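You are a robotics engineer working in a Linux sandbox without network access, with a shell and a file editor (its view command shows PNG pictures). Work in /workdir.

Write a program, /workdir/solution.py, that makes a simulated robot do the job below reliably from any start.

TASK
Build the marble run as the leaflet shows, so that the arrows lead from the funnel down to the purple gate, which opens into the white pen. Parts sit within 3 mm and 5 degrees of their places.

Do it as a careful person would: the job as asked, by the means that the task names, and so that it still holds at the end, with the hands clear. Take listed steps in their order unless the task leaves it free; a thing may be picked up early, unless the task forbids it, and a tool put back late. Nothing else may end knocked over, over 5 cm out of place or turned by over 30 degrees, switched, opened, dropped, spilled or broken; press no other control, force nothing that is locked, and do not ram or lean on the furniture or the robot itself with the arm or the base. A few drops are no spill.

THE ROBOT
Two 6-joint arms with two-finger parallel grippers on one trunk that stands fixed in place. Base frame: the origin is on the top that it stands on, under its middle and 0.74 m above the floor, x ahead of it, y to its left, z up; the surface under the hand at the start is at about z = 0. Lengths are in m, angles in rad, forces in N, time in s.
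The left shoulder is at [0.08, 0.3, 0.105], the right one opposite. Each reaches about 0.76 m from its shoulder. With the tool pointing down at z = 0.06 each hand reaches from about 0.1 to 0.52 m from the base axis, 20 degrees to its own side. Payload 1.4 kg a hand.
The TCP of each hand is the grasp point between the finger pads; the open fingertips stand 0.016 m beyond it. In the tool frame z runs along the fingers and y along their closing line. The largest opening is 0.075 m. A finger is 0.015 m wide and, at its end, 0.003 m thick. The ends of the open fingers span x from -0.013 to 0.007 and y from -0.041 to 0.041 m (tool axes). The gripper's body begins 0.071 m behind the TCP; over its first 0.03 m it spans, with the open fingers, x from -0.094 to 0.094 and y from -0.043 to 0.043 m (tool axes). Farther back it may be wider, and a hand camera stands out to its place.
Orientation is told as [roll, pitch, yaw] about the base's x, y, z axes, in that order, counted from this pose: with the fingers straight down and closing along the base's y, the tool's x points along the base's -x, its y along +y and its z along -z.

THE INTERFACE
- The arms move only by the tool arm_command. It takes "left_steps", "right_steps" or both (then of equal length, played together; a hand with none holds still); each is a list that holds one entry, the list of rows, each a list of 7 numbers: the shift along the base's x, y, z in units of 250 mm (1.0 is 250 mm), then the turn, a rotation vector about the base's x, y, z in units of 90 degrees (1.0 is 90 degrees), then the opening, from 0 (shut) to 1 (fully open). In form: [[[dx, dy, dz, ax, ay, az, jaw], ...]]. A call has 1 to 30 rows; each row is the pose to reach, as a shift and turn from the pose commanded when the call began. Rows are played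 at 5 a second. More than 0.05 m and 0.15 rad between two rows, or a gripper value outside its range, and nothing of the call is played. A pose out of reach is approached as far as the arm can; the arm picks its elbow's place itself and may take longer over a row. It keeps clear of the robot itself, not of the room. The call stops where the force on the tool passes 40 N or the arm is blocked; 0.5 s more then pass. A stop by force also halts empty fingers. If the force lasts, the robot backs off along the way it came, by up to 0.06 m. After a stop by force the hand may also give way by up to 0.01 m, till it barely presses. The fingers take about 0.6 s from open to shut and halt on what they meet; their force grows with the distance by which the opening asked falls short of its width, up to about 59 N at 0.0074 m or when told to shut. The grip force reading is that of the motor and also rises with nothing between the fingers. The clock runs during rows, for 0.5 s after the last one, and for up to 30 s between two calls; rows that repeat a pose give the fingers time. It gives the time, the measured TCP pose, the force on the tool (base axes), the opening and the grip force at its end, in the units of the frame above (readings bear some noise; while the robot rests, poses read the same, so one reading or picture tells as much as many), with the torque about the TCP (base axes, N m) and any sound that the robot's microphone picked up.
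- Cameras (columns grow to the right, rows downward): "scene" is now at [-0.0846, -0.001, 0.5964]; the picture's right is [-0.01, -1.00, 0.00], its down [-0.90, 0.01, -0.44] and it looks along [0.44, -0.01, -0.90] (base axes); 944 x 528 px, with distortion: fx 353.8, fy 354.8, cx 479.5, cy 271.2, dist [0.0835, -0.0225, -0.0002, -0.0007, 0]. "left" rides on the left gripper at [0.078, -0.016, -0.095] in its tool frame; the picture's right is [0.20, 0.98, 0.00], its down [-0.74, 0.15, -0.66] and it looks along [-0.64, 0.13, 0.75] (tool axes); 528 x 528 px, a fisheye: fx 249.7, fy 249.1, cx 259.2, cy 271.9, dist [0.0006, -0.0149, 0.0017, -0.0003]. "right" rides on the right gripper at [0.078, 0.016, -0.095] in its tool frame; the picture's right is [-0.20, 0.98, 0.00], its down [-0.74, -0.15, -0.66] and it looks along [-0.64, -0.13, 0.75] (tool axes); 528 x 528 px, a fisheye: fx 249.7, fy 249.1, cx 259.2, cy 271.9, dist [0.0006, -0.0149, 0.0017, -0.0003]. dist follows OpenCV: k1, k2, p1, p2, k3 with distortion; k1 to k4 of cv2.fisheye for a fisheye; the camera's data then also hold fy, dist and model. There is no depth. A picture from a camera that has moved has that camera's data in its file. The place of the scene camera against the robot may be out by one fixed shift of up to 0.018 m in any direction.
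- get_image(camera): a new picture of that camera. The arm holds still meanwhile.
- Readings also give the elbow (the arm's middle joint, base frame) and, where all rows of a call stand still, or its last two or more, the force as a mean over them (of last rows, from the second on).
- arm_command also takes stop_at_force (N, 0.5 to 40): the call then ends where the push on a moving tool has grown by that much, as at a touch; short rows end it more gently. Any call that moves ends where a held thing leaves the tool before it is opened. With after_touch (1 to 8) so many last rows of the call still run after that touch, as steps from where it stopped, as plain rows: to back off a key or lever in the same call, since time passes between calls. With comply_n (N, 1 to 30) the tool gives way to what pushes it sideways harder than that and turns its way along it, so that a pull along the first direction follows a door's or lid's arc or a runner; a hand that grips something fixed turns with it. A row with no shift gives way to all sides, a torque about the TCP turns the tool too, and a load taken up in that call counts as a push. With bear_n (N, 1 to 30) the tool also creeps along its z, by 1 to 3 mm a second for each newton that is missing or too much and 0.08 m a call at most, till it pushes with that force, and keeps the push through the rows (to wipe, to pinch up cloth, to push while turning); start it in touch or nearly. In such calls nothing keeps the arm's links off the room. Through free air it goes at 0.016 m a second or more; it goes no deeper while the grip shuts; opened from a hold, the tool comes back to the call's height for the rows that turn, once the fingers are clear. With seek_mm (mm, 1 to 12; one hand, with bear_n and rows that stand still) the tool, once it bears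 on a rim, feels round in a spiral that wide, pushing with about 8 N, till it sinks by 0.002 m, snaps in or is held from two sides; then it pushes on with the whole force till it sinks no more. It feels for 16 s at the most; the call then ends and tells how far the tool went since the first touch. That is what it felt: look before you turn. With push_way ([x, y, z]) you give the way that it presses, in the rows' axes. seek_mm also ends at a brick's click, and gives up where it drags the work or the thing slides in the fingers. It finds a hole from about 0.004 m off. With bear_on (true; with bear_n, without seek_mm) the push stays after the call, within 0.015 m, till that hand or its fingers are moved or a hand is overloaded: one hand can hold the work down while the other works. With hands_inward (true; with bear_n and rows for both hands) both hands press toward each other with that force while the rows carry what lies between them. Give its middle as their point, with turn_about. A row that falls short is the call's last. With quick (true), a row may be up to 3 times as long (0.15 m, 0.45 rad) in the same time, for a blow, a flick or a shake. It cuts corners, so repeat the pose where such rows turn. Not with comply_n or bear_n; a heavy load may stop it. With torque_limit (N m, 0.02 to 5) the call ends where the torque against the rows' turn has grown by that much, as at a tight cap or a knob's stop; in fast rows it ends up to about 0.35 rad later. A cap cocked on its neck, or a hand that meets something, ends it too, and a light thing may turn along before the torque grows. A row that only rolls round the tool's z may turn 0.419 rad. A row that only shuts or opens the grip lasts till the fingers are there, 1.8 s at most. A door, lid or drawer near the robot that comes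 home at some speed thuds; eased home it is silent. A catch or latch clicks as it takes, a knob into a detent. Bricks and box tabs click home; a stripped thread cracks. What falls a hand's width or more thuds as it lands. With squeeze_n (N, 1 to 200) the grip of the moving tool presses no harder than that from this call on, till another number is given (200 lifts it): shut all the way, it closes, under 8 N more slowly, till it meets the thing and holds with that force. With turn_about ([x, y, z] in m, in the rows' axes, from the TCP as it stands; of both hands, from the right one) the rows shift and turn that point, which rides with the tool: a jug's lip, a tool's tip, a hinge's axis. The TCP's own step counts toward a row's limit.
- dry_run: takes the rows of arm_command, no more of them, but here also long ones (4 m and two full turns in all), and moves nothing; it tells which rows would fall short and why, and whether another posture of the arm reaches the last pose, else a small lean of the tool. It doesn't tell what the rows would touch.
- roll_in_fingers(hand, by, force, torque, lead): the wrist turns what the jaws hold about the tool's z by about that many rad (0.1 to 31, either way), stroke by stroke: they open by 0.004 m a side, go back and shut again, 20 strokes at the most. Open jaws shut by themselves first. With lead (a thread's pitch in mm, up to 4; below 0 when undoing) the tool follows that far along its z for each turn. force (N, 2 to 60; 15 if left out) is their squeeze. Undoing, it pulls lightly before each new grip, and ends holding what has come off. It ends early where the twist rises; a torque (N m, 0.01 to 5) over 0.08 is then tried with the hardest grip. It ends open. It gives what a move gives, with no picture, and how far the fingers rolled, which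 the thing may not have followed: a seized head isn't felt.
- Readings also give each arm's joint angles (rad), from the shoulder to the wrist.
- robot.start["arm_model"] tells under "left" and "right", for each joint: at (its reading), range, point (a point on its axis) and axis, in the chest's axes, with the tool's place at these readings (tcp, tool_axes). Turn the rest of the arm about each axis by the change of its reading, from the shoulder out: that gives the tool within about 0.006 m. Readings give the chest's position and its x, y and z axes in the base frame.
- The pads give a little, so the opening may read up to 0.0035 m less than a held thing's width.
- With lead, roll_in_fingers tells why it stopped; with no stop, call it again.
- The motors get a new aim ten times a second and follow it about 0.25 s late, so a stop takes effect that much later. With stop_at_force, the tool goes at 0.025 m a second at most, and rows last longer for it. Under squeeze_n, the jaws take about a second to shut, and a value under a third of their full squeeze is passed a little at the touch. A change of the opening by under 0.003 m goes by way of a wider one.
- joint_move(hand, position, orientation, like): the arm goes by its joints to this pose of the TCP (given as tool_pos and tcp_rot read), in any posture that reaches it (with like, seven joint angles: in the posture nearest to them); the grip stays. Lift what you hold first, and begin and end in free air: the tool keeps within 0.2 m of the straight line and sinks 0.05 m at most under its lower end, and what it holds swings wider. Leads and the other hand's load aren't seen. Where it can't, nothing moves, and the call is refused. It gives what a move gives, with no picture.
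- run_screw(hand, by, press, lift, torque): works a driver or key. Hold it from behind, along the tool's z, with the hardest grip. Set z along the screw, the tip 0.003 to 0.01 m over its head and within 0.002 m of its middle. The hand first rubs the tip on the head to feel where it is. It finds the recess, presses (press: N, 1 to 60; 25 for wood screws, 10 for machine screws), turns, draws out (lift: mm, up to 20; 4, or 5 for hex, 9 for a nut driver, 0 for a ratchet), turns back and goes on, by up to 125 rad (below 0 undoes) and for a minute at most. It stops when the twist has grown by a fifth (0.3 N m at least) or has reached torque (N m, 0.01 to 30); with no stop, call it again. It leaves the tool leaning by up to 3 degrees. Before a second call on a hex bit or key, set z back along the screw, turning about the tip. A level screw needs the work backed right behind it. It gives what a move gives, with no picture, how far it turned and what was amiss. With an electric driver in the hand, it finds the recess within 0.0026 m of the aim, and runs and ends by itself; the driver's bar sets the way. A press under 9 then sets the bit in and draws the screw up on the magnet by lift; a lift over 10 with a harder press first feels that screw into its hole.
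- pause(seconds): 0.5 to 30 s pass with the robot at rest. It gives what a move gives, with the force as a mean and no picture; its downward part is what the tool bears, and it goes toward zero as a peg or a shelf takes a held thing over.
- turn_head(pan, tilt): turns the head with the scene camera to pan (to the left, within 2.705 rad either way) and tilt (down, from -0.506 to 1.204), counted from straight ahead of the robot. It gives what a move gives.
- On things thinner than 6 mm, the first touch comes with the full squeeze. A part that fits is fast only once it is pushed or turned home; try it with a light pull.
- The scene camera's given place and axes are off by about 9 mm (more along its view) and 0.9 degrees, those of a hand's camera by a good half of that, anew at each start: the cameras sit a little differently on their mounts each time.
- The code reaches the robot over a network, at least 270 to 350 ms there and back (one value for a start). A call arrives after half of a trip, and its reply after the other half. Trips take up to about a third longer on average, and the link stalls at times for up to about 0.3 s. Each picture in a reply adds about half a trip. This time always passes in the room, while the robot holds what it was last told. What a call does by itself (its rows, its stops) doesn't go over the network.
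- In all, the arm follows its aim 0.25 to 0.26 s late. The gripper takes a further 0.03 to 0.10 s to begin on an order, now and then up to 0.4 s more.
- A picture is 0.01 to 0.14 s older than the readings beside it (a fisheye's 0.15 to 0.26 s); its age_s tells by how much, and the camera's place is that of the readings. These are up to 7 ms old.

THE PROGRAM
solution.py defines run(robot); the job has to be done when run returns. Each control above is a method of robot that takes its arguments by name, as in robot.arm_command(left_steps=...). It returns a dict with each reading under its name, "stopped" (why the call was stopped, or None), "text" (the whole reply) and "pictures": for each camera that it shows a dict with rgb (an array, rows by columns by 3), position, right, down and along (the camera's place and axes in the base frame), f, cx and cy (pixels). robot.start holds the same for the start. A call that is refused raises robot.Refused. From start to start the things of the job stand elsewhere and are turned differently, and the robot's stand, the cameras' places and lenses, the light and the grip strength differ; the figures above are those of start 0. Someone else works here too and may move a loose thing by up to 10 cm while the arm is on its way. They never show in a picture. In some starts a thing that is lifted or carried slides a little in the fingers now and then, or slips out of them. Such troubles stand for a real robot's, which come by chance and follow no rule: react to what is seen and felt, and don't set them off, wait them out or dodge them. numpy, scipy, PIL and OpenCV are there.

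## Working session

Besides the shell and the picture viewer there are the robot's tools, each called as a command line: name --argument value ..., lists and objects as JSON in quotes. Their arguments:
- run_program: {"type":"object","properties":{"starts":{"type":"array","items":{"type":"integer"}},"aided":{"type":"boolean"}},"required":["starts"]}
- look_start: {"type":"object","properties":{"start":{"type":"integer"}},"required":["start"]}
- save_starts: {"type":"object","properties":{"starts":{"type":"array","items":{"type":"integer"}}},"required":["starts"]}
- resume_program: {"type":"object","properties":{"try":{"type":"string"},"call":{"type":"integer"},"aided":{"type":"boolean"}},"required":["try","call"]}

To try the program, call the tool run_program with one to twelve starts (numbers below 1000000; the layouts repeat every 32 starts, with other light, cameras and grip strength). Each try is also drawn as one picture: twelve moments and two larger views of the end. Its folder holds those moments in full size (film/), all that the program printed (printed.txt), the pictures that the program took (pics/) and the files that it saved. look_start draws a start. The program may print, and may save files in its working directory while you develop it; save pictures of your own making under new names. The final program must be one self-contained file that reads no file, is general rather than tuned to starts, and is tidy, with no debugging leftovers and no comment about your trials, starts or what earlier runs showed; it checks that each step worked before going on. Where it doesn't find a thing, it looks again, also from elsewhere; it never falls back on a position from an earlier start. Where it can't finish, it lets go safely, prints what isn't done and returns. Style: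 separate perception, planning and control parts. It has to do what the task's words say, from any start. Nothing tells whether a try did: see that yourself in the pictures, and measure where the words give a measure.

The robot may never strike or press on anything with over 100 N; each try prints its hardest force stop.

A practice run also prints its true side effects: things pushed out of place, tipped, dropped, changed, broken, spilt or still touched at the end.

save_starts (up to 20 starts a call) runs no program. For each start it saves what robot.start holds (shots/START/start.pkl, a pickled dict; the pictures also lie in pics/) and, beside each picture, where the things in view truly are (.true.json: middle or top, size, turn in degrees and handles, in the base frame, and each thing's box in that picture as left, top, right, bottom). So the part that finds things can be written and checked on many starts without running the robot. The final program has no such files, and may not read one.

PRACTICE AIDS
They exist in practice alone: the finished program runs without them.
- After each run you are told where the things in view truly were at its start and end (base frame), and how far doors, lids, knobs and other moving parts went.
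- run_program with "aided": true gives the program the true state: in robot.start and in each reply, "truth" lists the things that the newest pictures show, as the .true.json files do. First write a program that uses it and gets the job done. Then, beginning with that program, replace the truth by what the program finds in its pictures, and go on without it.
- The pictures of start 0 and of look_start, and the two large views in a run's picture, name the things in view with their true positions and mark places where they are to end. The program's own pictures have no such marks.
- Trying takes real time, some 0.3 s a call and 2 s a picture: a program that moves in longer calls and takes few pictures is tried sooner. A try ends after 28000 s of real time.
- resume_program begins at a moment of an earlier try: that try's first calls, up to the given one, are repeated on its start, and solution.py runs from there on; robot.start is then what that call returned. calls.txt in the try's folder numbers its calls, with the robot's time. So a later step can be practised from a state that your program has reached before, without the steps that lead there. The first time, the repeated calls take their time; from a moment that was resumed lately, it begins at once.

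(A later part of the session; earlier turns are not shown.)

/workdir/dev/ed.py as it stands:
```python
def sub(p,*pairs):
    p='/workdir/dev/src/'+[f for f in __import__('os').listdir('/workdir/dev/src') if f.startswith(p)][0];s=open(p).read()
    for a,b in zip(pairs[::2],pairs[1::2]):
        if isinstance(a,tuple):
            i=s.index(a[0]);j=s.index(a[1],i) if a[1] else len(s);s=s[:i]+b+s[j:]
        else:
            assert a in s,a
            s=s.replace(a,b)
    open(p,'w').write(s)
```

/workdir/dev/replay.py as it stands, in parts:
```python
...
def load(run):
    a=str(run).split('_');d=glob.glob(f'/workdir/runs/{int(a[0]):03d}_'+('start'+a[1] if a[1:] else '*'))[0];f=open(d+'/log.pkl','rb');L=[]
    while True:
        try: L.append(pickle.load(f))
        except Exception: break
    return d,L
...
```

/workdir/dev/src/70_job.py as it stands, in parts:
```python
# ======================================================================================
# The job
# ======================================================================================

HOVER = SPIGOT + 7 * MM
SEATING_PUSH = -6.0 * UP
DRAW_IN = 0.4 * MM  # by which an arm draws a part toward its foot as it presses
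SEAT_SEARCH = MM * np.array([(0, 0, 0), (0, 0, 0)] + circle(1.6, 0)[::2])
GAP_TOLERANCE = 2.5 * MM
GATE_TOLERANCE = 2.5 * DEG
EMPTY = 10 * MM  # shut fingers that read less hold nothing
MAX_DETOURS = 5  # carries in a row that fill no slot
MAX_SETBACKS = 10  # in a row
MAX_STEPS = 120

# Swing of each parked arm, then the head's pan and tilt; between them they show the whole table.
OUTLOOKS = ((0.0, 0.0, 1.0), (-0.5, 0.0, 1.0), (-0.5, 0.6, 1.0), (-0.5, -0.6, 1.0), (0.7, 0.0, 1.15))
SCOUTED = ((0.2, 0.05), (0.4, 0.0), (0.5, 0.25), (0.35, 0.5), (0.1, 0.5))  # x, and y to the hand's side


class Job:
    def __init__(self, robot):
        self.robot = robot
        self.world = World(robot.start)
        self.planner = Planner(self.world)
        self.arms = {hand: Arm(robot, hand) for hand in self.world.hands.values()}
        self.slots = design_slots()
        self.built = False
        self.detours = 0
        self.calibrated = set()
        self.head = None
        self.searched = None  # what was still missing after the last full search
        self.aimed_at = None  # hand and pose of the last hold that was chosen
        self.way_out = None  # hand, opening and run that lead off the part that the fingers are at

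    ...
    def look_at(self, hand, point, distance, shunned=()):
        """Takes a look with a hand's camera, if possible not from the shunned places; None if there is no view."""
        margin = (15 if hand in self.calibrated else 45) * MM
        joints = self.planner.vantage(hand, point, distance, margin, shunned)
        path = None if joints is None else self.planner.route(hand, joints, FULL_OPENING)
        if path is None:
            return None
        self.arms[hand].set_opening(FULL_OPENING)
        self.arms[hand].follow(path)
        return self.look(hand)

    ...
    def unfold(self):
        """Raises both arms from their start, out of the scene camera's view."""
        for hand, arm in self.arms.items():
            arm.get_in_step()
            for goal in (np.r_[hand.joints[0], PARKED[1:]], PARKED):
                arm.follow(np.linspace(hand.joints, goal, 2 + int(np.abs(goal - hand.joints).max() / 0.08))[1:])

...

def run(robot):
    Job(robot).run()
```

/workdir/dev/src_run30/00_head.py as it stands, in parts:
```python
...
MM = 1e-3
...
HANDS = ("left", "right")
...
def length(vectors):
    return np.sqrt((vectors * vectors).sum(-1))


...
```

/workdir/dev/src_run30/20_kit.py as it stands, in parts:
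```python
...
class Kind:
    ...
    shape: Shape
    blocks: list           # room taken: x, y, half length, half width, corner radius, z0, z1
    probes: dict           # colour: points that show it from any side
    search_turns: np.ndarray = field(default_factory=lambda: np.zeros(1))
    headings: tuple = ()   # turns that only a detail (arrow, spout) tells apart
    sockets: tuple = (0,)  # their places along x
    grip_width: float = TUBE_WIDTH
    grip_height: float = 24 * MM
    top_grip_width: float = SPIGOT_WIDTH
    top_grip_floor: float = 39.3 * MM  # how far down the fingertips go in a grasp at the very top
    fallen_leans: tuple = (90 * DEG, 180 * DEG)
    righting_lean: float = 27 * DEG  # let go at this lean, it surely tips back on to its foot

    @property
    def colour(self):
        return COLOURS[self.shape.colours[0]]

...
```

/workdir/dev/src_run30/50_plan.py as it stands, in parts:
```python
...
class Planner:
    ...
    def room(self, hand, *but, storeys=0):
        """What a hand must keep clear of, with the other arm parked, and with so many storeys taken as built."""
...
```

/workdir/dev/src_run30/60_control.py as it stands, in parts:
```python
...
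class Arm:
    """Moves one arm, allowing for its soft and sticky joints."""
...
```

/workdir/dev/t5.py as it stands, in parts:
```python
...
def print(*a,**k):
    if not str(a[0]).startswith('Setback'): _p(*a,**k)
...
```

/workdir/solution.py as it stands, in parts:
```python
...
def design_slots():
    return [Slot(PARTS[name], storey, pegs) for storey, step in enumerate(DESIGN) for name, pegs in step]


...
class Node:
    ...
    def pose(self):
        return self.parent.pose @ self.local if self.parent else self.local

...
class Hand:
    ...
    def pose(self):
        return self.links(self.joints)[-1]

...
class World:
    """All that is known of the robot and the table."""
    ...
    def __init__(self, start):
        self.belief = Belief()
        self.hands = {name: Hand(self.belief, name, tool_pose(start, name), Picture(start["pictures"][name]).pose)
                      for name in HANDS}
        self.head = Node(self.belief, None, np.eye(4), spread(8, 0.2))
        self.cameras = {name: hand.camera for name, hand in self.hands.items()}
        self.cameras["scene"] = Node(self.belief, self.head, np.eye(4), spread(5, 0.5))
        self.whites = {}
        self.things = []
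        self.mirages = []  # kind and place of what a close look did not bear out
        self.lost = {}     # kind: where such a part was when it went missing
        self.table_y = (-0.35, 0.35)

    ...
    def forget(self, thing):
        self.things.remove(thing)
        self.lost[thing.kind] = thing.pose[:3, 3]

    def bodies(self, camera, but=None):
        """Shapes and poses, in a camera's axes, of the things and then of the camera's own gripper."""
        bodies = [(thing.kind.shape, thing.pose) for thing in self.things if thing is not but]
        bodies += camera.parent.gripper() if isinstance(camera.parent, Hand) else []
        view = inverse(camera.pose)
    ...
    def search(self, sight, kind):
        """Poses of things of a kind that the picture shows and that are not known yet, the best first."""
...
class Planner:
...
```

```bash
cd /workdir/dev; cat > an18.py <<'E'
"""natural slips in all recorded tries"""
from replay import *
n_runs=0
for d in sorted(glob.glob('/workdir/runs/0[1-9]*')):
    n=d.split('/')[-1].replace('_start','_')
    if not os.path.exists(d+'/log.pkl') or int(n[:3]) in (26,27,28) or int(n[:3])<16: continue
    _,L=load(n);last=L[0][2];n_runs+=1;ev=[];shut={h:False for h in HANDS}
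    for i,(nm,k,o) in enumerate(L):
        if 'left_grip_width' not in o: continue
        for h in HANDS:
            if shut[h] and last[h+'_grip_width']>.02 and o[h+'_grip_width']<.012:
                ev.append(f"{i}:{h[0]} w{last[h+'_grip_width']/MM:.0f} rows{len(k.get(h+'_steps',[[]])[0])} z{last[h+'_tool_pos'][2]/MM:.0f}->{o[h+'_tool_pos'][2]/MM:.0f} d{length(np.subtract(o[h+'_tool_pos'],last[h+'_tool_pos']))/MM:.0f}")
            if k.get(h+'_steps'): shut[h]=k[h+'_steps'][0][-1][6]==0
        last=o
    if ev: print(n,ev)
print(n_runs)
E
python3 an18.py
```

```text
019_15 ['161:l w27 rows19 z72->133 d196']
019_9 ['174:r w27 rows5 z91->48 d43']
025_48 ['59:r w42 rows25 z85->107 d326']
030_130 ['261:l w28 rows5 z25->77 d53']
40
```

```bash
cd /workdir/dev; sed -i "s/and o\[h+'_grip_width'\]<.012:/and (o[h+'_grip_width']<.012 or ('left the tool' in (o['stopped'] or '') and k.get(h+'_steps'))):/" an18.py; python3 an18.py; grep -c . /tmp/t34.txt; grep -n "SETBACK\|MOVE.*roof\|hunt\|adopt" /tmp/t34.txt | cut -c1-200 | head -50; cat exp_hunt.py
```

```text
019_15 ['161:l w27 rows19 z72->133 d196']
019_9 ['174:r w27 rows5 z91->48 d43']
025_48 ['59:r w42 rows25 z85->107 d326']
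030_130 ['261:l w28 rows5 z25->77 d53']
40
403
28:31 r look_at/hunt 21 P [ 458.1 -104.1  118.2] F [ 1. -0.  1.] q  w74.7  
29:32   look look_at/hunt gre:0.87/306[-1.8  1.3 -0.6]-180 yel:0.99/202[-0.7  2.2 -0.6]-180
30:33 r look_at/hunt 10 P [440.6 -41.6 105. ] F [-2. -2. -2.] q  w74.7  
31:34   look look_at/hunt gre:0.95/289[-1.8  1.5 -0.6]-180 yel:0.91/192[-0.6  2.5 -0.6]-179
32:35 r look_at/hunt 19 P [ 481.4 -159.4   89.7] F [ 4. -0.  1.] q  w74.7  
33:36   look look_at/hunt yel:0.86/215[-0.4  2.1 -0.6]-180 gre:0.90/139[-1.6  1.2 -0.6]-180
35:36   look adopt/hunt roo:0.95/102[-2.2  2.3  0.9]119 yel:0.87/215[-0.4  2.  -0.6]-180
36:37 r look_at/hunt 10 P [460.  -90.6  97.7] F [-3. -3. -2.] q  w74.7  
37:38   look look_at/hunt roo:0.95/166[-2.3  2.3  0.4]119 gre:0.92/351[-1.5  1.1 -0.6]-180
39:  hunt roof [ 0.5 -0.1  0. ] True
42:40 SETBACK no grasp
46:45 SETBACK no grasp
50:50 SETBACK no grasp
54:55 SETBACK no grasp
76:80 l look_at/hunt 20 P [244.9  53.6 151.5] F [-1.  1. -0.] q  w74.8  
77:81   look look_at/hunt boa:0.82/374[-1.5  0.3  0. ]0 tub:0.97/116[-3.1  0.8 -0.6]20
78:82 l look_at/hunt 12 P [208.2   6.1 141.2] F [-0.  3. -2.] q  w74.8  
79:83   look look_at/hunt boa:0.77/405[-1.4  0.2  0. ]0 tub:0.94/96[-2.9  0.7 -0.6]20
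80:84 l look_at/hunt 21 P [296.5  80.8 131.7] F [ 2. -2.  2.] q  w74.8  
81:85   look look_at/hunt boa:0.61/378[-2.   0.6  0. ]0 tub:1.00/20[-3.5  1.1 -0.6]20
83:85   look adopt/hunt tub:0.93/66[-3.1 -0.3 -1.1]180 boa:0.65/362[-2.   0.6  0. ]0
84:86 l look_at/hunt 12 P [237.8  45.7 130.4] F [-1.  2. -1.] q  w74.8  
85:87   look look_at/hunt tub:0.86/152[-2.7  0.3 -0.2]180 boa:0.88/401[-2.3  0.5  0. ]0
87:  hunt tube [0.3 0.  0. ] True
134:133 l look_at/hunt 20 P [187.5 124.8 150.4] F [-0.  1.  1.] q  w74.8  
135:134   look look_at/hunt tub:0.97/124[-2.9 -0.3 -0.6]20 tub:0.97/121[-3.  -0.6 -0.6]118
136:135 l look_at/hunt 18 P [199.6  92.6 156.7] F [ 1. -1.  1.] q  w74.8  
137:136   look look_at/hunt boa:0.91/360[-1.5 -0.8  0. ]0 tub:0.99/103[-2.9 -0.4 -0.6]20
138:137 l look_at/hunt 26 P [131.8  94.2 132.7] F [ 0. -1.  2.] q  w74.8  
139:138   look look_at/hunt boa:0.69/341[-1.6 -0.8  0. ]0 tub:0.88/119[-3.1 -0.7 -0.6]118
141:138   look adopt/hunt yel:0.91/277[-2.8  0.  -0.3]-179 boa:0.71/314[-1.6 -0.8  0. ]0
142:139 l look_at/hunt 12 P [195.1 123.7 129.5] F [-1.  0. -1.] q  w74.8  
143:140   look look_at/hunt yel:0.93/288[-3.1 -0.2  0. ]-179 tub:1.00/142[-2.9 -0.3 -0.6]20
145:  hunt yellow chute [0.2 0.1 0. ] True
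203:200 r look_at/hunt 20 P [298.1 -55.2 147.1] F [-0. -0.  0.] q  w74.5  
204:201   look look_at/hunt boa:0.72/295[-1.  -0.5  0. ]0 gre:0.87/203[-1.2  0.4 -0.6]-180
205:202 r look_at/hunt 10 P [341.5 -98.8 126.8] F [3. 1. 1.] q  w74.5  
206:203   look look_at/hunt roo:1.00/122[-2.1  1.2  0.3]119 gre:0.87/223[-1.2  0.4 -0.6]-180
207:204 r look_at/hunt 26 P [329.3 -52.2 149.5] F [-0. -0.  1.] q  w74.5  
208:205   look look_at/hunt boa:0.96/361[-1.  -0.5  0. ]0 gre:0.93/199[-1.2  0.4 -0.6]-180
210:205   look adopt/hunt gat:0.90/82[-3.3 -3.6  1.6]-173 boa:0.97/360[-1.  -0.5  0. ]0
211:206 r look_at/hunt 18 P [281.2 -57.2 130.4] F [3. 2. 1.] q  w74.5  
212:207   look look_at/hunt gat:0.81/134[-3.1 -3.6  2.2]-177 boa:0.74/303[-1.  -0.5  0. ]0
214:  hunt gate [ 0.3 -0.   0. ] True
284:270 r look_at/hunt 20 P [364.8 -54.1 116.7] F [2. 1. 2.] q  w74.8  
285:271   look look_at/hunt gre:0.67/292[-3.  -0.7 -0.6]179 roo:0.91/117[-2.  -0.   0.2]118
286:272 r look_at/hunt 18 P [405.5 -35.4 124.6] F [-5. -1. -1.] q  w74.8  
287:273   look look_at/hunt gre:0.91/281[-3.  -0.7 -0.6]179 roo:0.54/20[-2.  -0.1  0.2]118
288:274 r look_at/hunt 12 P [335.6   5.1 103.4] F [3. 3. 2.] q  w74.8  
289:275   look look_at/hunt boa:0.68/190[-0.9 -1.3  0. ]0 gre:0.82/275[-3.  -0.7 -0.6]179

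def _truth(robot,thing_kind,near):
    T=[x for x in robot.get_image(camera='scene')['truth'] if x['name'].split()[-1]==thing_kind.name.split()[-1] and ('chute' not in x['name'] or x['name']==thing_kind.name)]
    return min(T,key=lambda x:length(np.array(x['centre'])-near),default=None)
def _run(robot):
    job=Job(robot);job.unfold();w=job.world;job.survey();p=job.planner
    rng=np.random.default_rng(int(abs(robot.start['left_tool_pos'][2])*1e4))
    for name in rng.permutation(['tube','gate','red chute','roof','tube','blue chute','roof','green chute','yellow chute','funnel'])[:8]:
        kind=PARTS[name]
        if w.missing()-Counter([DISH]): print('missing',[k.name for k in w.missing()])
        def drop():
            job.withdraw();job.survey()
            m=cheapest(p._removal(t,0) for t in w.all_of(kind) if t.stance_known)
            if m is None: raise Setback('no take')
            job.calibrate(m.hand);m.thing.heading_known or job.find_heading(m.thing);job.park_both()
            m=p._removal(m.thing,0);job.calibrate(m.hand);job.take(m);hand,thing=m.hand,m.thing;arm=job.arms[hand];P=hand.pose
            for _ in range(3000):
                o=rng.choice([w.board]*4+w.loose_parts());R=Rotation.from_rotvec(unit(rng.normal(size=3)*[1,1,0])*rng.uniform(0,1.3)).as_matrix()
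                A=frame(axis_turn(2,rng.uniform(-1,1))@R@P[:3,:3],o.middle*[1,1,0]+rng.normal(size=3)*[.04,.04,0]*(1+(o is w.board))+[0,0,rng.uniform(.09,.13)]);q=hand.solve(A)
                if A[0,3]<.45 and np.isfinite(p.posture_cost(q,0)) and p.clearance(hand,q,.075,p.room(hand,thing),thing)>.015 and lean_of(A)<1.2: break
            job.travel(hand,q,thing);arm.set_opening(FULL_OPENING);arm.rest();arm.get_in_step();arm.set_opening(0.0);out.append(thing.middle)
        out=[]
        if not job.attempt(drop): continue
        job.searched=None;job.detours=0;old=[t for t in w.things if not isinstance(t.parent,Hand)];job.withdraw();x=_truth(robot,kind,out[0]);n0=robot._n if 0 else 0
        print('DROP',name,x and (x['centre'],x['tilt']),'t',round(job.arms[w.hands['left']].readings['time']))
        def recover():
            job.withdraw();job.survey()
            for t in w.loose_parts():
                if not t.stance_known: return job.examine(t)
            new=[t for t in w.loose_parts() if t not in old and t.kind is kind and (t.fallen or t.pose[2,3]>.002)]
            if kind in w.missing(): raise Setback('not found')
            if not new: out.append(1);return
            t=new[0]
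            if not t.heading_known: return job.find_heading(t)
            print('  believes',t.kind.name,t.middle.round(3),round(lean_of(t.pose)/DEG))
            m=cheapest([p._removal(t,0)]) or cheapest([p._removal(t,.8)]) or cheapest(p._clearings(t,.8))
            if m is None: raise Setback('no grasp')
            if m.hand not in job.calibrated: return job.calibrate(m.hand)
            job.take(m);job.unload(m.hand,m.thing)
        bad=0
        for _ in range(12):
            bad+=not job.attempt(recover)
            if len(out)>1 or bad>3: break
        job.attempt(job.withdraw)
        print('  ok' if len(out)>1 else '  FAILED',[(x['name'][-6:],x['centre'],x['tilt']) for x in robot.get_image(camera='scene')['truth'] if x['tilt']>3 and 'leaflet' not in x['name'] and x['name']!='marble'])
        if kind in w.missing(): EXPECTED[kind]-=1
_hunt=Job.hunt
def _h2(self,kind,point):
    r=_hunt(self,kind,point);print('  hunt',kind.name,point.round(3),r);return r
Job.hunt=_h2
run=_run
_loc=Quarry.locate;_nq=[0]
def _l2(self):
    _nq[0]+=1;t=_tm.process_time();P=_loc(self)
    print('  located',_nq[0],None if P is None else (self.kind.middle(P).round(3).tolist(),round(lean_of(P)/DEG)),round(_tm.process_time()-t));return P
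Quarry.locate=_l2
import time as _tm
```

```bash
cd /workdir/dev; grep -n -B12 -A3 "did not get around" /tmp/t34.txt | cut -c1-200 | head -70; cat t_fall.py
```

```text
352-332   look put_down/unload gre:0.96/362[-1.8 -0.7 -0.6]0 roo:0.92/117[-2.  -0.4  0.1]62
353-333 l park/park_both 20 P [314.2 299.7 581.9] F [ 1. -1.  1.] q  w63.2  
354-334   scene 17 
355-  believes roof [ 0.4 -0.   0. ] 128
356-335 l set_opening/take 1 P [313.2 300.3 583.5] F [ 0. -1.  1.] q  w74.2  
357-336 l take/recover 24 P [410.6  20.9  75.3] F [-2.  1.  1.] q  w74.2  
358-337   look take/recover roo:0.94/182[-1.5 -0.5  0.1]62 roo:0.84/84[-2.1 -0.1  0.3]118
359-338 l take/recover 2 P [408.4  20.   73.1] F [-3.  1. -0.] q  w74.2  
360-339 l take/recover 5 P [400.7  -6.2  31.6] F [2. 3. 7.] q  w73.8  
361-340 l take/recover 2 P [400.6  -6.4  31. ] F [4. 2. 9.] q  w73.8  
362-341 l take/recover 2 P [400.2  -6.3  30.6] F [-1.  4.  9.] q  w73.8  
363-342 l take/recover 2 P [400.   -6.4  30.8] F [-3.  6.  8.] q  w73.9  
364:342 SETBACK the fingers did not get around the roof
365:Setback: the fingers did not get around the roof.
366-345 l back_off/withdraw 6 P [407.7  21.6  78.9] F [-0. -0. -2.] q  w74.0  
367-346 l park/park_both 23 P [315.4 299.2 585.2] F [ 1. -2. -0.] q  w74.0  
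368-349   scene 17 
--
382-360   look look_at/hunt roo:0.85/122[-1.8 -0.4  0.2]66 roo:0.97/139[-2.1 -0.   0.3]118
383-361 r park/park_both 22 P [ 308.1 -298.9  593.7] F [ 1.  2. -4.] q  w75.1  
384-  hunt roof [ 0.4 -0.   0. ] True
385-362   scene 17 
386-  believes roof [ 0.4 -0.   0. ] 127
387-363 l take/recover 24 P [409.3  22.8  74. ] F [ 2. -1.  1.] q  w74.0  
388-364   look take/recover roo:0.96/183[-1.4 -0.5  0.2]66 roo:0.77/84[-2.1 -0.   0.3]118
389-365 l take/recover 2 P [408.1  22.5  72.2] F [-3.  2. -1.] q  w74.0  
390-366 l take/recover 6 P [401.9  -4.   32.5] F [2. 2. 6.] q  w74.2  
391-367 l take/recover 2 P [401.6  -4.2  31.7] F [2. 4. 9.] q  w74.2  
392-368 l take/recover 2 P [401.3  -4.1  31.3] F [ 2.  5. 10.] q  w74.1  
393-369 l take/recover 2 P [401.1  -4.4  31.3] F [ 4.  4. 11.] q  w74.2  
394:369 SETBACK the fingers did not get around the roof
395:Setback: the fingers did not get around the roof.
396-372 l back_off/withdraw 6 P [408.4  25.1  76.1] F [ 0. -0. -2.] q  w74.4  
397-373 l park/park_both 23 P [317.6 298.5 581.8] F [-0. -2. -4.] q  w74.4  
398-  FAILED [('r roof', [0.403, -0.014, 0.015], 127), ('r roof', [0.504, -0.079, 0.015], 127)]
from lib import *
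RIGHT={0:-.62,1:-.4,2:-.68,3:-.84,4:-.4,5:-.68,6:-.78,7:-.72,8:-.7,9:-.5,10:-.54,11:-.97,12:-.79,13:-.62,14:-.68,15:-.55,16:-.91,17:-.82,18:-.56,19:-.8,20:-.39,21:-.58,22:-.8,23:-.78,24:-.72,25:-.9,26:-.9,27:-.75,28:-.61,29:-.81,30:-.67,31:-.62}
names=[a for a in sys.argv[1:] if not a.isdigit()];N=int(sys.argv[1])
for name in names:
  kind=PARTS[name]
  for lean in kind.fallen_leans:
    out=[]
    for n in range(N):
        rng=np.random.default_rng(n);s=int(rng.choice([x for x in range(32) if x!=24]))
        st=pickle.load(open(f'/workdir/shots/{s}/start.pkl','rb'));w=World(st);w.table_y=(RIGHT[s],RIGHT[s]+1.33)
        w.things=[Thing(w.belief,NAMES[t['name']],truth_pose(t),w.cameras['left']) for t in truth(s) if t['name'] in NAMES]
        if not w.all_of(LEAFLET): w.things.append(Thing(w.belief,LEAFLET,upright(.525,RIGHT[s]+.67,0,-np.pi/2),w.cameras['left']))
        for h in w.hands.values(): h.joints=PARKED.copy()
        t=w.all_of(kind)[0];F=[f for f in kind.falls if abs(lean_of(f)-lean)<.05]
        if n==0 or 1:
            for x in rng.permutation([x for x in w.loose_parts() if x is not t])[:rng.integers(0,10)]: w.things.remove(x)
        R=Room([(x.kind.blocks,x.pose) for x in w.things if x is not t]+[([b],np.eye(4)) for b in ROBOT_BLOCKS])
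        while True:
            u=rng.uniform();c=u*t.pose[:2,3]+(1-u)*w.board.pose[:2,3]+rng.normal(0,.05,2)
            P=upright(*c,0,rng.uniform(0,6.3))@F[rng.integers(len(F))]
            if R.gaps(carry(P,kind.shape.points)).min()>.004 and c[0]>.05: break
        t.anchor=P
        if n==0: p=Planner(w);G=p.grasps
        p.world=w;p.failures=[];p.outlooks={};log=''
        for k in range(5):
            m=cheapest([p._removal(t,0.)]) or cheapest([p._removal(t,p.LEEWAY)])
            if m is None: log+='NOTAKE%s'%c.round(2)+('c' if cheapest(p._clearings(t,.8)) else '');break
            h=m.hand;P=t.pose;h.width=m.width-PAD_GIVE;t.attach(h,inverse(m.grasp),np.zeros(6));h.joints=h.solve(P@m.grasp);u=p.unloading(h,t);h.joints=PARKED.copy()
            if u is None: log+='NOPUT';break
            L=lean_of(u.goal)/DEG;log+='%.0f%s(%.0f)>%.0f '%(lean_of(m.grasp)/DEG,'T' if m.width==SPIGOT_WIDTH else '',m.cost,L)
            t.attach(None,u.goal,np.zeros(6))
            if not t.fallen: break
            if 100<L<170: log+='?';break
        out.append(log.strip())
    print(name,round(lean/DEG),' | '.join(out),flush=True)
```

```bash
cd /workdir/dev; cat > e1.py <<'E'
from ed import sub
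sub('50','''        """The least gap to the room, the table, the walls at its sides, the upper arm and the keep-out."""''','''        """The least gap to the room, the table, the walls at its sides, the upper arm and the keep-out.

        Fingertips that are clear of the table count as farther from it by table_allowance.
        """''','''        right, left = self.world.table_y
        gaps = np.minimum.reduce([room.gaps(centres, radii), centres[..., 1] - radii - right,
                                  left + 0.15 - centres[..., 1] - radii,
                                  centres[..., 2] - radii + table_allowance * (radii < 6 * MM)])''','''        (right, left), heights = self.world.table_y, centres[..., 2] - radii
        gaps = np.minimum.reduce([room.gaps(centres, radii), centres[..., 1] - radii - right,
                                  left + 0.15 - centres[..., 1] - radii,
                                  heights + table_allowance * (radii < 6 * MM) * (heights > MM)])''')
E
python3 e1.py; rm e1.py; (SRC=src_run30 timeout 500 python3 t_fall.py 16 roof funnel > /tmp/f_old.txt &) ; timeout 500 python3 t_fall.py 16 roof funnel > /tmp/f_new.txt; cat /tmp/f_old.txt; echo; cat /tmp/f_new.txt
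```

```text
roof 126 90(14)>90 60(1)>27 | 90(11)>90 60(1)>27 | 90(7)>90 50(2)>27 | 90(7)>90 60(2)>27 | 110(15)>90 70(2)>27 | 160(21)>112 ? | 120(16)>90 60(1)>27 | 90(6)>45 | 90(12)>90 60(1)>27 | 110(15)>90 50(2)>27 | 150(31)>112 ? | 90(15)>90 60(1)>27 | 90(8)>90 50(2)>27 | 90(9)>45 | 90(7)>90 60(1)>27 | 90(7)>45
funnel 77 70(4)>16 | 90(21)>90 60(2)>16 | 70(4)>16 | 50(2)>16 | 70(2)>16 | 50(1)>0 | 70(2)>16 | 60(2)>16 | 50(1)>0 | 50(2)>16 | 70(2)>16 | 60(2)>16 | 70(3)>16 | 50(7)>16 | 20(6)>0 | 45(1)>0

roof 126 NOTAKE[0.29 0.21]c | 120(19)>90 70(2)>27 | 130(16)>90 60(3)>27 | 90(7)>90 60(2)>27 | 120(15)>90 70(2)>27 | 160(21)>112 ? | 130(16)>90 70(2)>27 | 90(6)>45 | 120(26)>90 60(1)>27 | 130(16)>90 80(3)>45 | NOTAKE[ 0.37 -0.05] | 110(18)>90 60(1)>27 | 90(8)>90 50(2)>27 | 90(9)>45 | 90(7)>90 60(1)>27 | 90(7)>45
funnel 77 70(4)>16 | 70(11)>16 | 70(8)>16 | 50(2)>16 | 70(2)>16 | 50(1)>0 | 70(2)>16 | 60(2)>16 | 50(1)>0 | 50(2)>16 | 70(2)>16 | 60(2)>16 | 60(4)>16 | 40(8)>0 | 30(6)>0 | 45(1)>0
funnel 180 NOTAKE[ 0.31 -0.42] | NOTAKE[ 0.39 -0.35] | NOTAKE[ 0.39 -0.46] | NOTAKE[ 0.32 -0.43] | NOTAKE[ 0.33 -0.31] | NOTAKE[ 0.19 -0.17] | NOTAKE[ 0.24 -0.37] | NOTAKE[ 0.24 -0.44] | NOTAKE[ 0.29 -0.26] | NOTAKE[ 0.24 -0.08] | NOTAKE[ 0.28 -0.4 ] | NOTAKE[ 0.48 -0.02] | NOTAKE[ 0.26 -0.17] | NOTAKE[ 0.6  -0.29] | NOTAKE[0.43 0.05] | NOTAKE[ 0.41 -0.2 ]
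```

```bash
cd /workdir/dev; cp -r src src_pre_tidy; cat > e1.py <<'E'
from ed import sub
import re,os
J=open('src/70_job.py').read()
def method(name):
    m=re.search(r'    def %s\(.*?(?=\n    def |\n    # ----|\n\n\ndef run)'%name,J,re.S);return m.group(0).rstrip('\n')+'\n\n'
def methods(names): return ''.join(map(method,names.split()))
def prefix(text,names,owner):
    return re.sub(r'self\.(%s)\b'%'|'.join(names.split()),r'self.%s.\1'%owner,text)
MOVE='travel park park_both unfold';LOOK='picture look scene disbelieve all_found survey scout hunt hands_for close_look verify examine look_at calibrate inspect find_heading recheck_heading'
SEAT='seat_of gap_under settled open_slots'
CARRY='choose_hold grip take check_load bring put_down unload plumb_shift lower_on seat let_go back_off check_seat withdraw'
# the slots belong to the world
sub('36','''        self.things = []
''','''        self.things = []
        self.slots = design_slots()
''','''        self.lost[thing.kind] = thing.pose[:3, 3]

''','''        self.lost[thing.kind] = thing.pose[:3, 3]
        for slot in self.slots:
            if slot.part is thing:
                slot.part = None

'''+methods('open_slots seat_of gap_under settled').replace('self.world.','self.'))
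def world(text): return prefix(text,SEAT+' slots forget','world')
open('src/60_control.py','a').write('''class Arms(dict):
    """Both arms, by their hands; moves them through free air."""

    def __init__(self, robot, planner):
        super().__init__((hand, Arm(robot, hand)) for hand in planner.world.hands.values())
        self.planner = planner

'''+methods(MOVE).replace('self.arms.items','self.items').replace('self.arms[','self[').replace('self.arms','self')+'\n')
open('src/65_look.py','w').write('''# ======================================================================================
# The job: taking looks
# ======================================================================================

'''+J[J.index('# Swing of each'):J.index('class Job')]+'''class Lookout:
    """Brings the cameras to where they see what has to be known."""

    def __init__(self, robot, world, planner, arms):
        self.robot, self.world, self.planner, self.arms = robot, world, planner, arms
        self.calibrated = set()  # hands
        self.head = None         # its pan and tilt
        self.searched = None     # what was still missing after the last full search

'''+prefix(world(methods(LOOK)),MOVE,'arms')+'\n')
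open('src/67_carry.py','w').write('''# ======================================================================================
# The job: carrying one part
# ======================================================================================

'''+J[J.index('HOVER ='):J.index('MAX_SETBACKS')]+'''

class Carrier:
    """Takes a part and seats it or puts it down, checking each stage by sight and touch."""

    def __init__(self, world, planner, arms, lookout):
        self.world, self.planner, self.arms, self.lookout = world, planner, arms, lookout
        self.detours = 0
        self.aimed_at = None  # hand and pose of the last hold that was chosen
        self.way_out = None   # hand, opening and way that lead off the part that the fingers are at

'''+prefix(prefix(world(methods(CARRY)),MOVE,'arms'),LOOK,'lookout')+'\n')
open('src/70_job.py','w').write('''# ======================================================================================
# The job: the whole
# ======================================================================================

MAX_SETBACKS = 10  # in a row
MAX_STEPS = 120


class Job:
    """Looks, plans one carry, makes it and looks again, until every slot is filled."""

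    def __init__(self, robot):
        self.robot = robot
        self.world = World(robot.start)
        self.planner = Planner(self.world)
        self.arms = Arms(robot, self.planner)
        self.lookout = Lookout(robot, self.world, self.planner, self.arms)
        self.carrier = Carrier(self.world, self.planner, self.arms, self.lookout)
        self.built = False

'''+prefix(prefix(prefix(world(methods('advance step attempt run')),MOVE,'arms'),LOOK+' calibrated searched','lookout'),CARRY+' aimed_at','carrier')+'''
def run(robot):
    Job(robot).run()
''')
E
python3 e1.py; rm e1.py; cat src/70_job.py; tail -40 src/60_control.py
cat > lint.py <<'E'
import ast,re,collections,sys
s=open('/workdir/solution.py').read();t=ast.parse(s);words=collections.Counter(re.findall(r'[A-Za-z_]\w*',s))
for n in ast.walk(t):
    if isinstance(n,(ast.FunctionDef,ast.ClassDef)) and words[n.name]<2: print('unused def',n.name)
    if isinstance(n,ast.Name) and isinstance(n.ctx,ast.Store) and n.id.isupper() and words[n.id]<2: print('unused const',n.id)
    if isinstance(n,ast.Attribute) and isinstance(n.ctx,ast.Store) and words[n.attr]<2: print('unused attr',n.attr)
    if isinstance(n,ast.alias) and words[n.asname or n.name]<2: print('unused import',n.name)
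    if isinstance(n,ast.FunctionDef):
        load={x.id for x in ast.walk(n) if isinstance(x,ast.Name) and isinstance(x.ctx,ast.Load)}
        for x in {x.id for x in ast.walk(n) if isinstance(x,ast.Name) and isinstance(x.ctx,ast.Store)}|{a.arg for a in n.args.args}:
            if x not in load and x not in('_','self','cls'): print('unused local',n.name,x)
    if isinstance(n,ast.ClassDef):
        own={x.name for x in n.body if isinstance(x,ast.FunctionDef)}|{x.attr for x in ast.walk(n) if isinstance(x,ast.Attribute) and isinstance(x.ctx,ast.Store)}|{y.id for x in n.body if not isinstance(x,ast.FunctionDef) for y in ast.walk(x) if isinstance(y,ast.Name)}
        for x in ast.walk(n):
            if isinstance(x,ast.Attribute) and isinstance(x.value,ast.Name) and x.value.id=='self' and x.attr not in own and not n.bases: print('unknown',n.name,x.attr)
for i,l in enumerate(s.split('\n')):
    if len(l)>120: print(i+1,len(l),l)
E
bash build.sh final; python3 lint.py
```

```text
# ======================================================================================
# The job: the whole
# ======================================================================================

MAX_SETBACKS = 10  # in a row
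MAX_STEPS = 120


class Job:
    """Looks, plans one carry, makes it and looks again, until every slot is filled."""

    def __init__(self, robot):
        self.robot = robot
        self.world = World(robot.start)
        self.planner = Planner(self.world)
        self.arms = Arms(robot, self.planner)
        self.lookout = Lookout(robot, self.world, self.planner, self.arms)
        self.carrier = Carrier(self.world, self.planner, self.arms, self.lookout)
        self.built = False

    def advance(self, slots):
        """Takes the next step toward filling these slots."""
        for thing in self.world.loose_parts():
            if not thing.stance_known:
                return self.lookout.examine(thing)
            if not thing.heading_known and thing.kind in [slot.kind for slot in slots]:
                return self.lookout.find_heading(thing)
        move = self.planner.next_move(slots)
        if move is None:
            raise Setback("no way to go on with the " + ", ".join(map(str, slots)))
        if move.hand not in self.lookout.calibrated:
            return self.lookout.calibrate(move.hand)
        if not move.thing.heading_known:
            return self.lookout.find_heading(move.thing)
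        self.carrier.take(move)
        if move.slot:
            self.carrier.seat(move)
        elif move.goal is None:
            self.carrier.unload(move.hand, move.thing)
        else:
            self.carrier.put_down(move)

    def step(self):
        self.carrier.withdraw()
        self.lookout.survey()
        if self.world.open_slots():
            self.advance(self.world.open_slots())
        else:
            self.built = True

    def attempt(self, action):
        """Whether an action went through; a setback is told and noted for the plans that follow."""
        self.carrier.aimed_at = None
        try:
            action()
            return True
        except (Setback, self.robot.Refused) as setback:
            print(f"Setback: {setback}.")
        self.planner.failures += [self.carrier.aimed_at] if self.carrier.aimed_at else []
        self.lookout.searched = None
        for arm in self.arms.values():
            arm.rest()
        return False

    def run(self):
        self.attempt(self.arms.unfold)
        setbacks = 0
        for _ in range(MAX_STEPS):
            setbacks = 0 if self.attempt(self.step) else setbacks + 1
            if self.built:
                return print("The marble run is built.")
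            if setbacks == MAX_SETBACKS:
                break
        any(self.attempt(self.carrier.withdraw) for _ in range(3))
        print("Not done:", ", ".join(str(slot) for slot in self.world.slots if slot.part is None))


def run(robot):
    Job(robot).run()
        self.follow([self.hand.joints])

    def set_opening(self, opening):
        if abs(opening - self.opening) > 3 * MM:
            self.opening = opening
            self._play([self.aimed])


class Arms(dict):
    """Both arms, by their hands; moves them through free air."""

    def __init__(self, robot, planner):
        super().__init__((hand, Arm(robot, hand)) for hand in planner.world.hands.values())
        self.planner = planner

    def travel(self, hand, joints, load=None):
        path = self.planner.route(hand, joints, max(hand.width, self[hand].opening), load)
        if path is None:
            raise Setback(f"no free way for the {hand.name} arm")
        self[hand].follow(path)

    def park(self, hand, swing=0.0):
        parked = PARKED + [swing, 0, 0, 0, 0, 0]
        if np.abs(hand.joints - parked).max() > 0.05:
            self.travel(hand, parked)
        self[hand].get_in_step()

    def park_both(self):
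        """Parks the arm that is out of its place first."""
        for hand in sorted(self, key=lambda hand: -np.abs(hand.joints - PARKED).max()):
            self.park(hand)

    def unfold(self):
        """Raises both arms from their start, out of the scene camera's view."""
        for hand, arm in self.items():
            arm.get_in_step()
            for goal in (np.r_[hand.joints[0], PARKED[1:]], PARKED):
                arm.follow(np.linspace(hand.joints, goal, 2 + int(np.abs(goal - hand.joints).max() / 0.08))[1:])


2576 ../solution.py
unused def __str__
unused def __len__
339 122     cones = [cone for x in (-95, 95) for y in (-77, 77) for cone in lathe("brown", [(0, 20), (18, 20), (20, 18.5)], x, y)]
344 127         ((16, 101), (-89.9, -86.4)), ((16, 101), (-30.8, -27.3)), ((16, 19.5), (-89.9, -27.3)), ((97.5, 101), (-89.9, -27.3)))]
391 134 EXPECTED = Counter([BOARD, LEAFLET] + [PARTS[name] for name in PARTS for step in DESIGN for used, _ in step if used == name] + [DISH])
485 126 FINGER_BALLS = MM * np.array([(-4, 2, -13, 3), (4, 2, -13, 3), (-3, 3, -2, 4), (12, 3, -2, 4), (-2, 4, 14, 5), (26, 4, 14, 5),
486 132                               (0, 8, 32, 8), (41, 7, 33, 8), (3, 12, 55, 13), (30, 12, 55, 13), (58, 12, 53, 13), (84, 13, 59, 13)])
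879 138             x, y, turn = np.array(list(itertools.product(shifts, shifts, [0] if plain else step / 0.07 * np.arange(-turns, turns + 1)))).T
978 122         light, dark = np.where(borders.inner == COLOUR["white"], [ink.min(1), ground.min(1)], [ground.max(1), ink.max(1)])
1164 126         own = [HAND_BALLS, [np.r_[carry(self.camera.local, CAMERA_BALL[None, :3])[0], CAMERA_BALL[3]]], finger_balls(opening)]
1251 121         spigots = np.array([carry(other.part.pose, np.array([[other.kind.sockets[other.pegs.index(peg)], 0, STOREY]]))[0]
1320 121             rows = np.einsum("ni,nij->nj", np.c_[pull, np.cross(carry(camera.pose, points), pull)], twists[borders.body])
1358 123                     doubt = max(doubt, np.sqrt((moves[0] ** 2).sum()) * picture.focal[0] / length(points[0] - pose[:3, 3]))
1381 135             seeds = [seed for seed in seeds if TABLE_X[0] < seed[0, 3] < TABLE_X[1] and self.table_y[0] < seed[1, 3] < self.table_y[1]]
1406 131         for score, pose in sorted(trials, key=lambda trial: remoteness * np.log(length((view.base @ trial[1])[:3, 3])) - trial[0]):
1442 134         depth, alike = (values.reshape(cells.shape[:2]) for values in self._lookalike(sight, kind, carry(view, cells.reshape(-1, 3))))
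1487 134             trials.append(view.polish(thing.kind, pads @ upright(0, 0, 0, pivot) @ inverse(pads) @ thing.pose, pads[:3, :3], turns=4))
1572 125         rows += [(grasp_pose(yaws, tilt, kind.top_grip_floor + tip_depth(tilt), along), kind.top_grip_width, 3.0, True, tilt)
1576 128         poses, widths, costs, makeshift, tilts = map(np.array, zip(*(row for row in rows if cls.fits(part, row[0][0], row[1]))))
1584 125         skin = carry(pose, np.concatenate([FINGERS[side].points[::2] + [0, side * (width / 2 + MM), 0] for side in (1, -1)]))
1637 134                     + [(slot.kind.blocks, self.world.board.pose @ slot.on_board) for slot in design_slots() if slot.storey < storeys])
1670 124         cost = 2.5 * ramp(margin, 0.25, 0.05) ** 2 + 3 * ramp(elbow, -0.6, -1.15) ** 2 + 0.8 * aside ** 2 + 0.08 * roll ** 2
1671 121         within = (margin > 0.06 - 0.04 * leeway) & (elbow > -1.15 - 0.08 * leeway) & (np.abs(aside) < 1.1 + 0.1 * leeway)
1785 128         return Move(self.world.hands[HANDS[side]], thing, grasps.poses[row, column], grasps.widths[row], None, None, take.min())
1813 124         moves = [self._removal(thing, leeway) for thing in fallen] + [self._direct(thing, slot, leeway) for thing in things]
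1826 123                        if other is not slot and other.storey and len(other.pegs) == len(slot.pegs) == 1 and not in_the_way]
1830 132             return cheapest(moves if len(in_the_way) == 1 else []) or cheapest(self._removal(thing, leeway) for thing in in_the_way)
1847 135         kind, grasp, width, room = thing.kind, inverse(thing.local), hand.width + PAD_GIVE, self.room(hand, thing, storeys=len(DESIGN))
1869 122         poses = frame(place=point) @ grasp_pose(yaw, tilt, 0.0) @ upright(-0.15 * back, aside * (0.07 + 0.4 * back), back)
1873 122         costs[usable] += np.where(self.clearance(hand, joints[usable], FULL_OPENING, self.room(hand)) > margin, 0, np.inf)
1921 126         between += random.uniform(0, 0.7, (50, 1)) * (PARKED - between) * [0, 1, 1, 1, 1, 0] + random.normal(0, 0.15, (50, 6))
1922 133         swung = [postures + [swing, 0, 0, 0, 0, 0] for postures in (ends, raised[0], raised[-1]) for swing in (-0.5, -0.2, 0.2, 0.5)]
1932 124         stride = np.minimum.reduce([0.010 + 0.6 * np.maximum(gaps[1:], 0), 0.016 + 0.7 * np.minimum(done, done[-1] - done)])
1974 121             place, turn, joints = (list(self.readings[name + key]) for key in ("_tool_pos", "_tcp_rot", "_joint angles"))
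1993 124             rows = [[*(pose_step(self.aimed, pose) / np.repeat([0.25, np.pi / 2], 3)).tolist(), self.opening / FULL_OPENING]
1997 123             if self.readings["stopped"] or any(words in self.readings["text"] for words in ("out of reach", "would meet")):
2249 126             behind_spout = [point - thing.pose[:3, 0] + UP] * (2 if thing.votes.any() and len(thing.kind.sockets) == 1 else 0)
```

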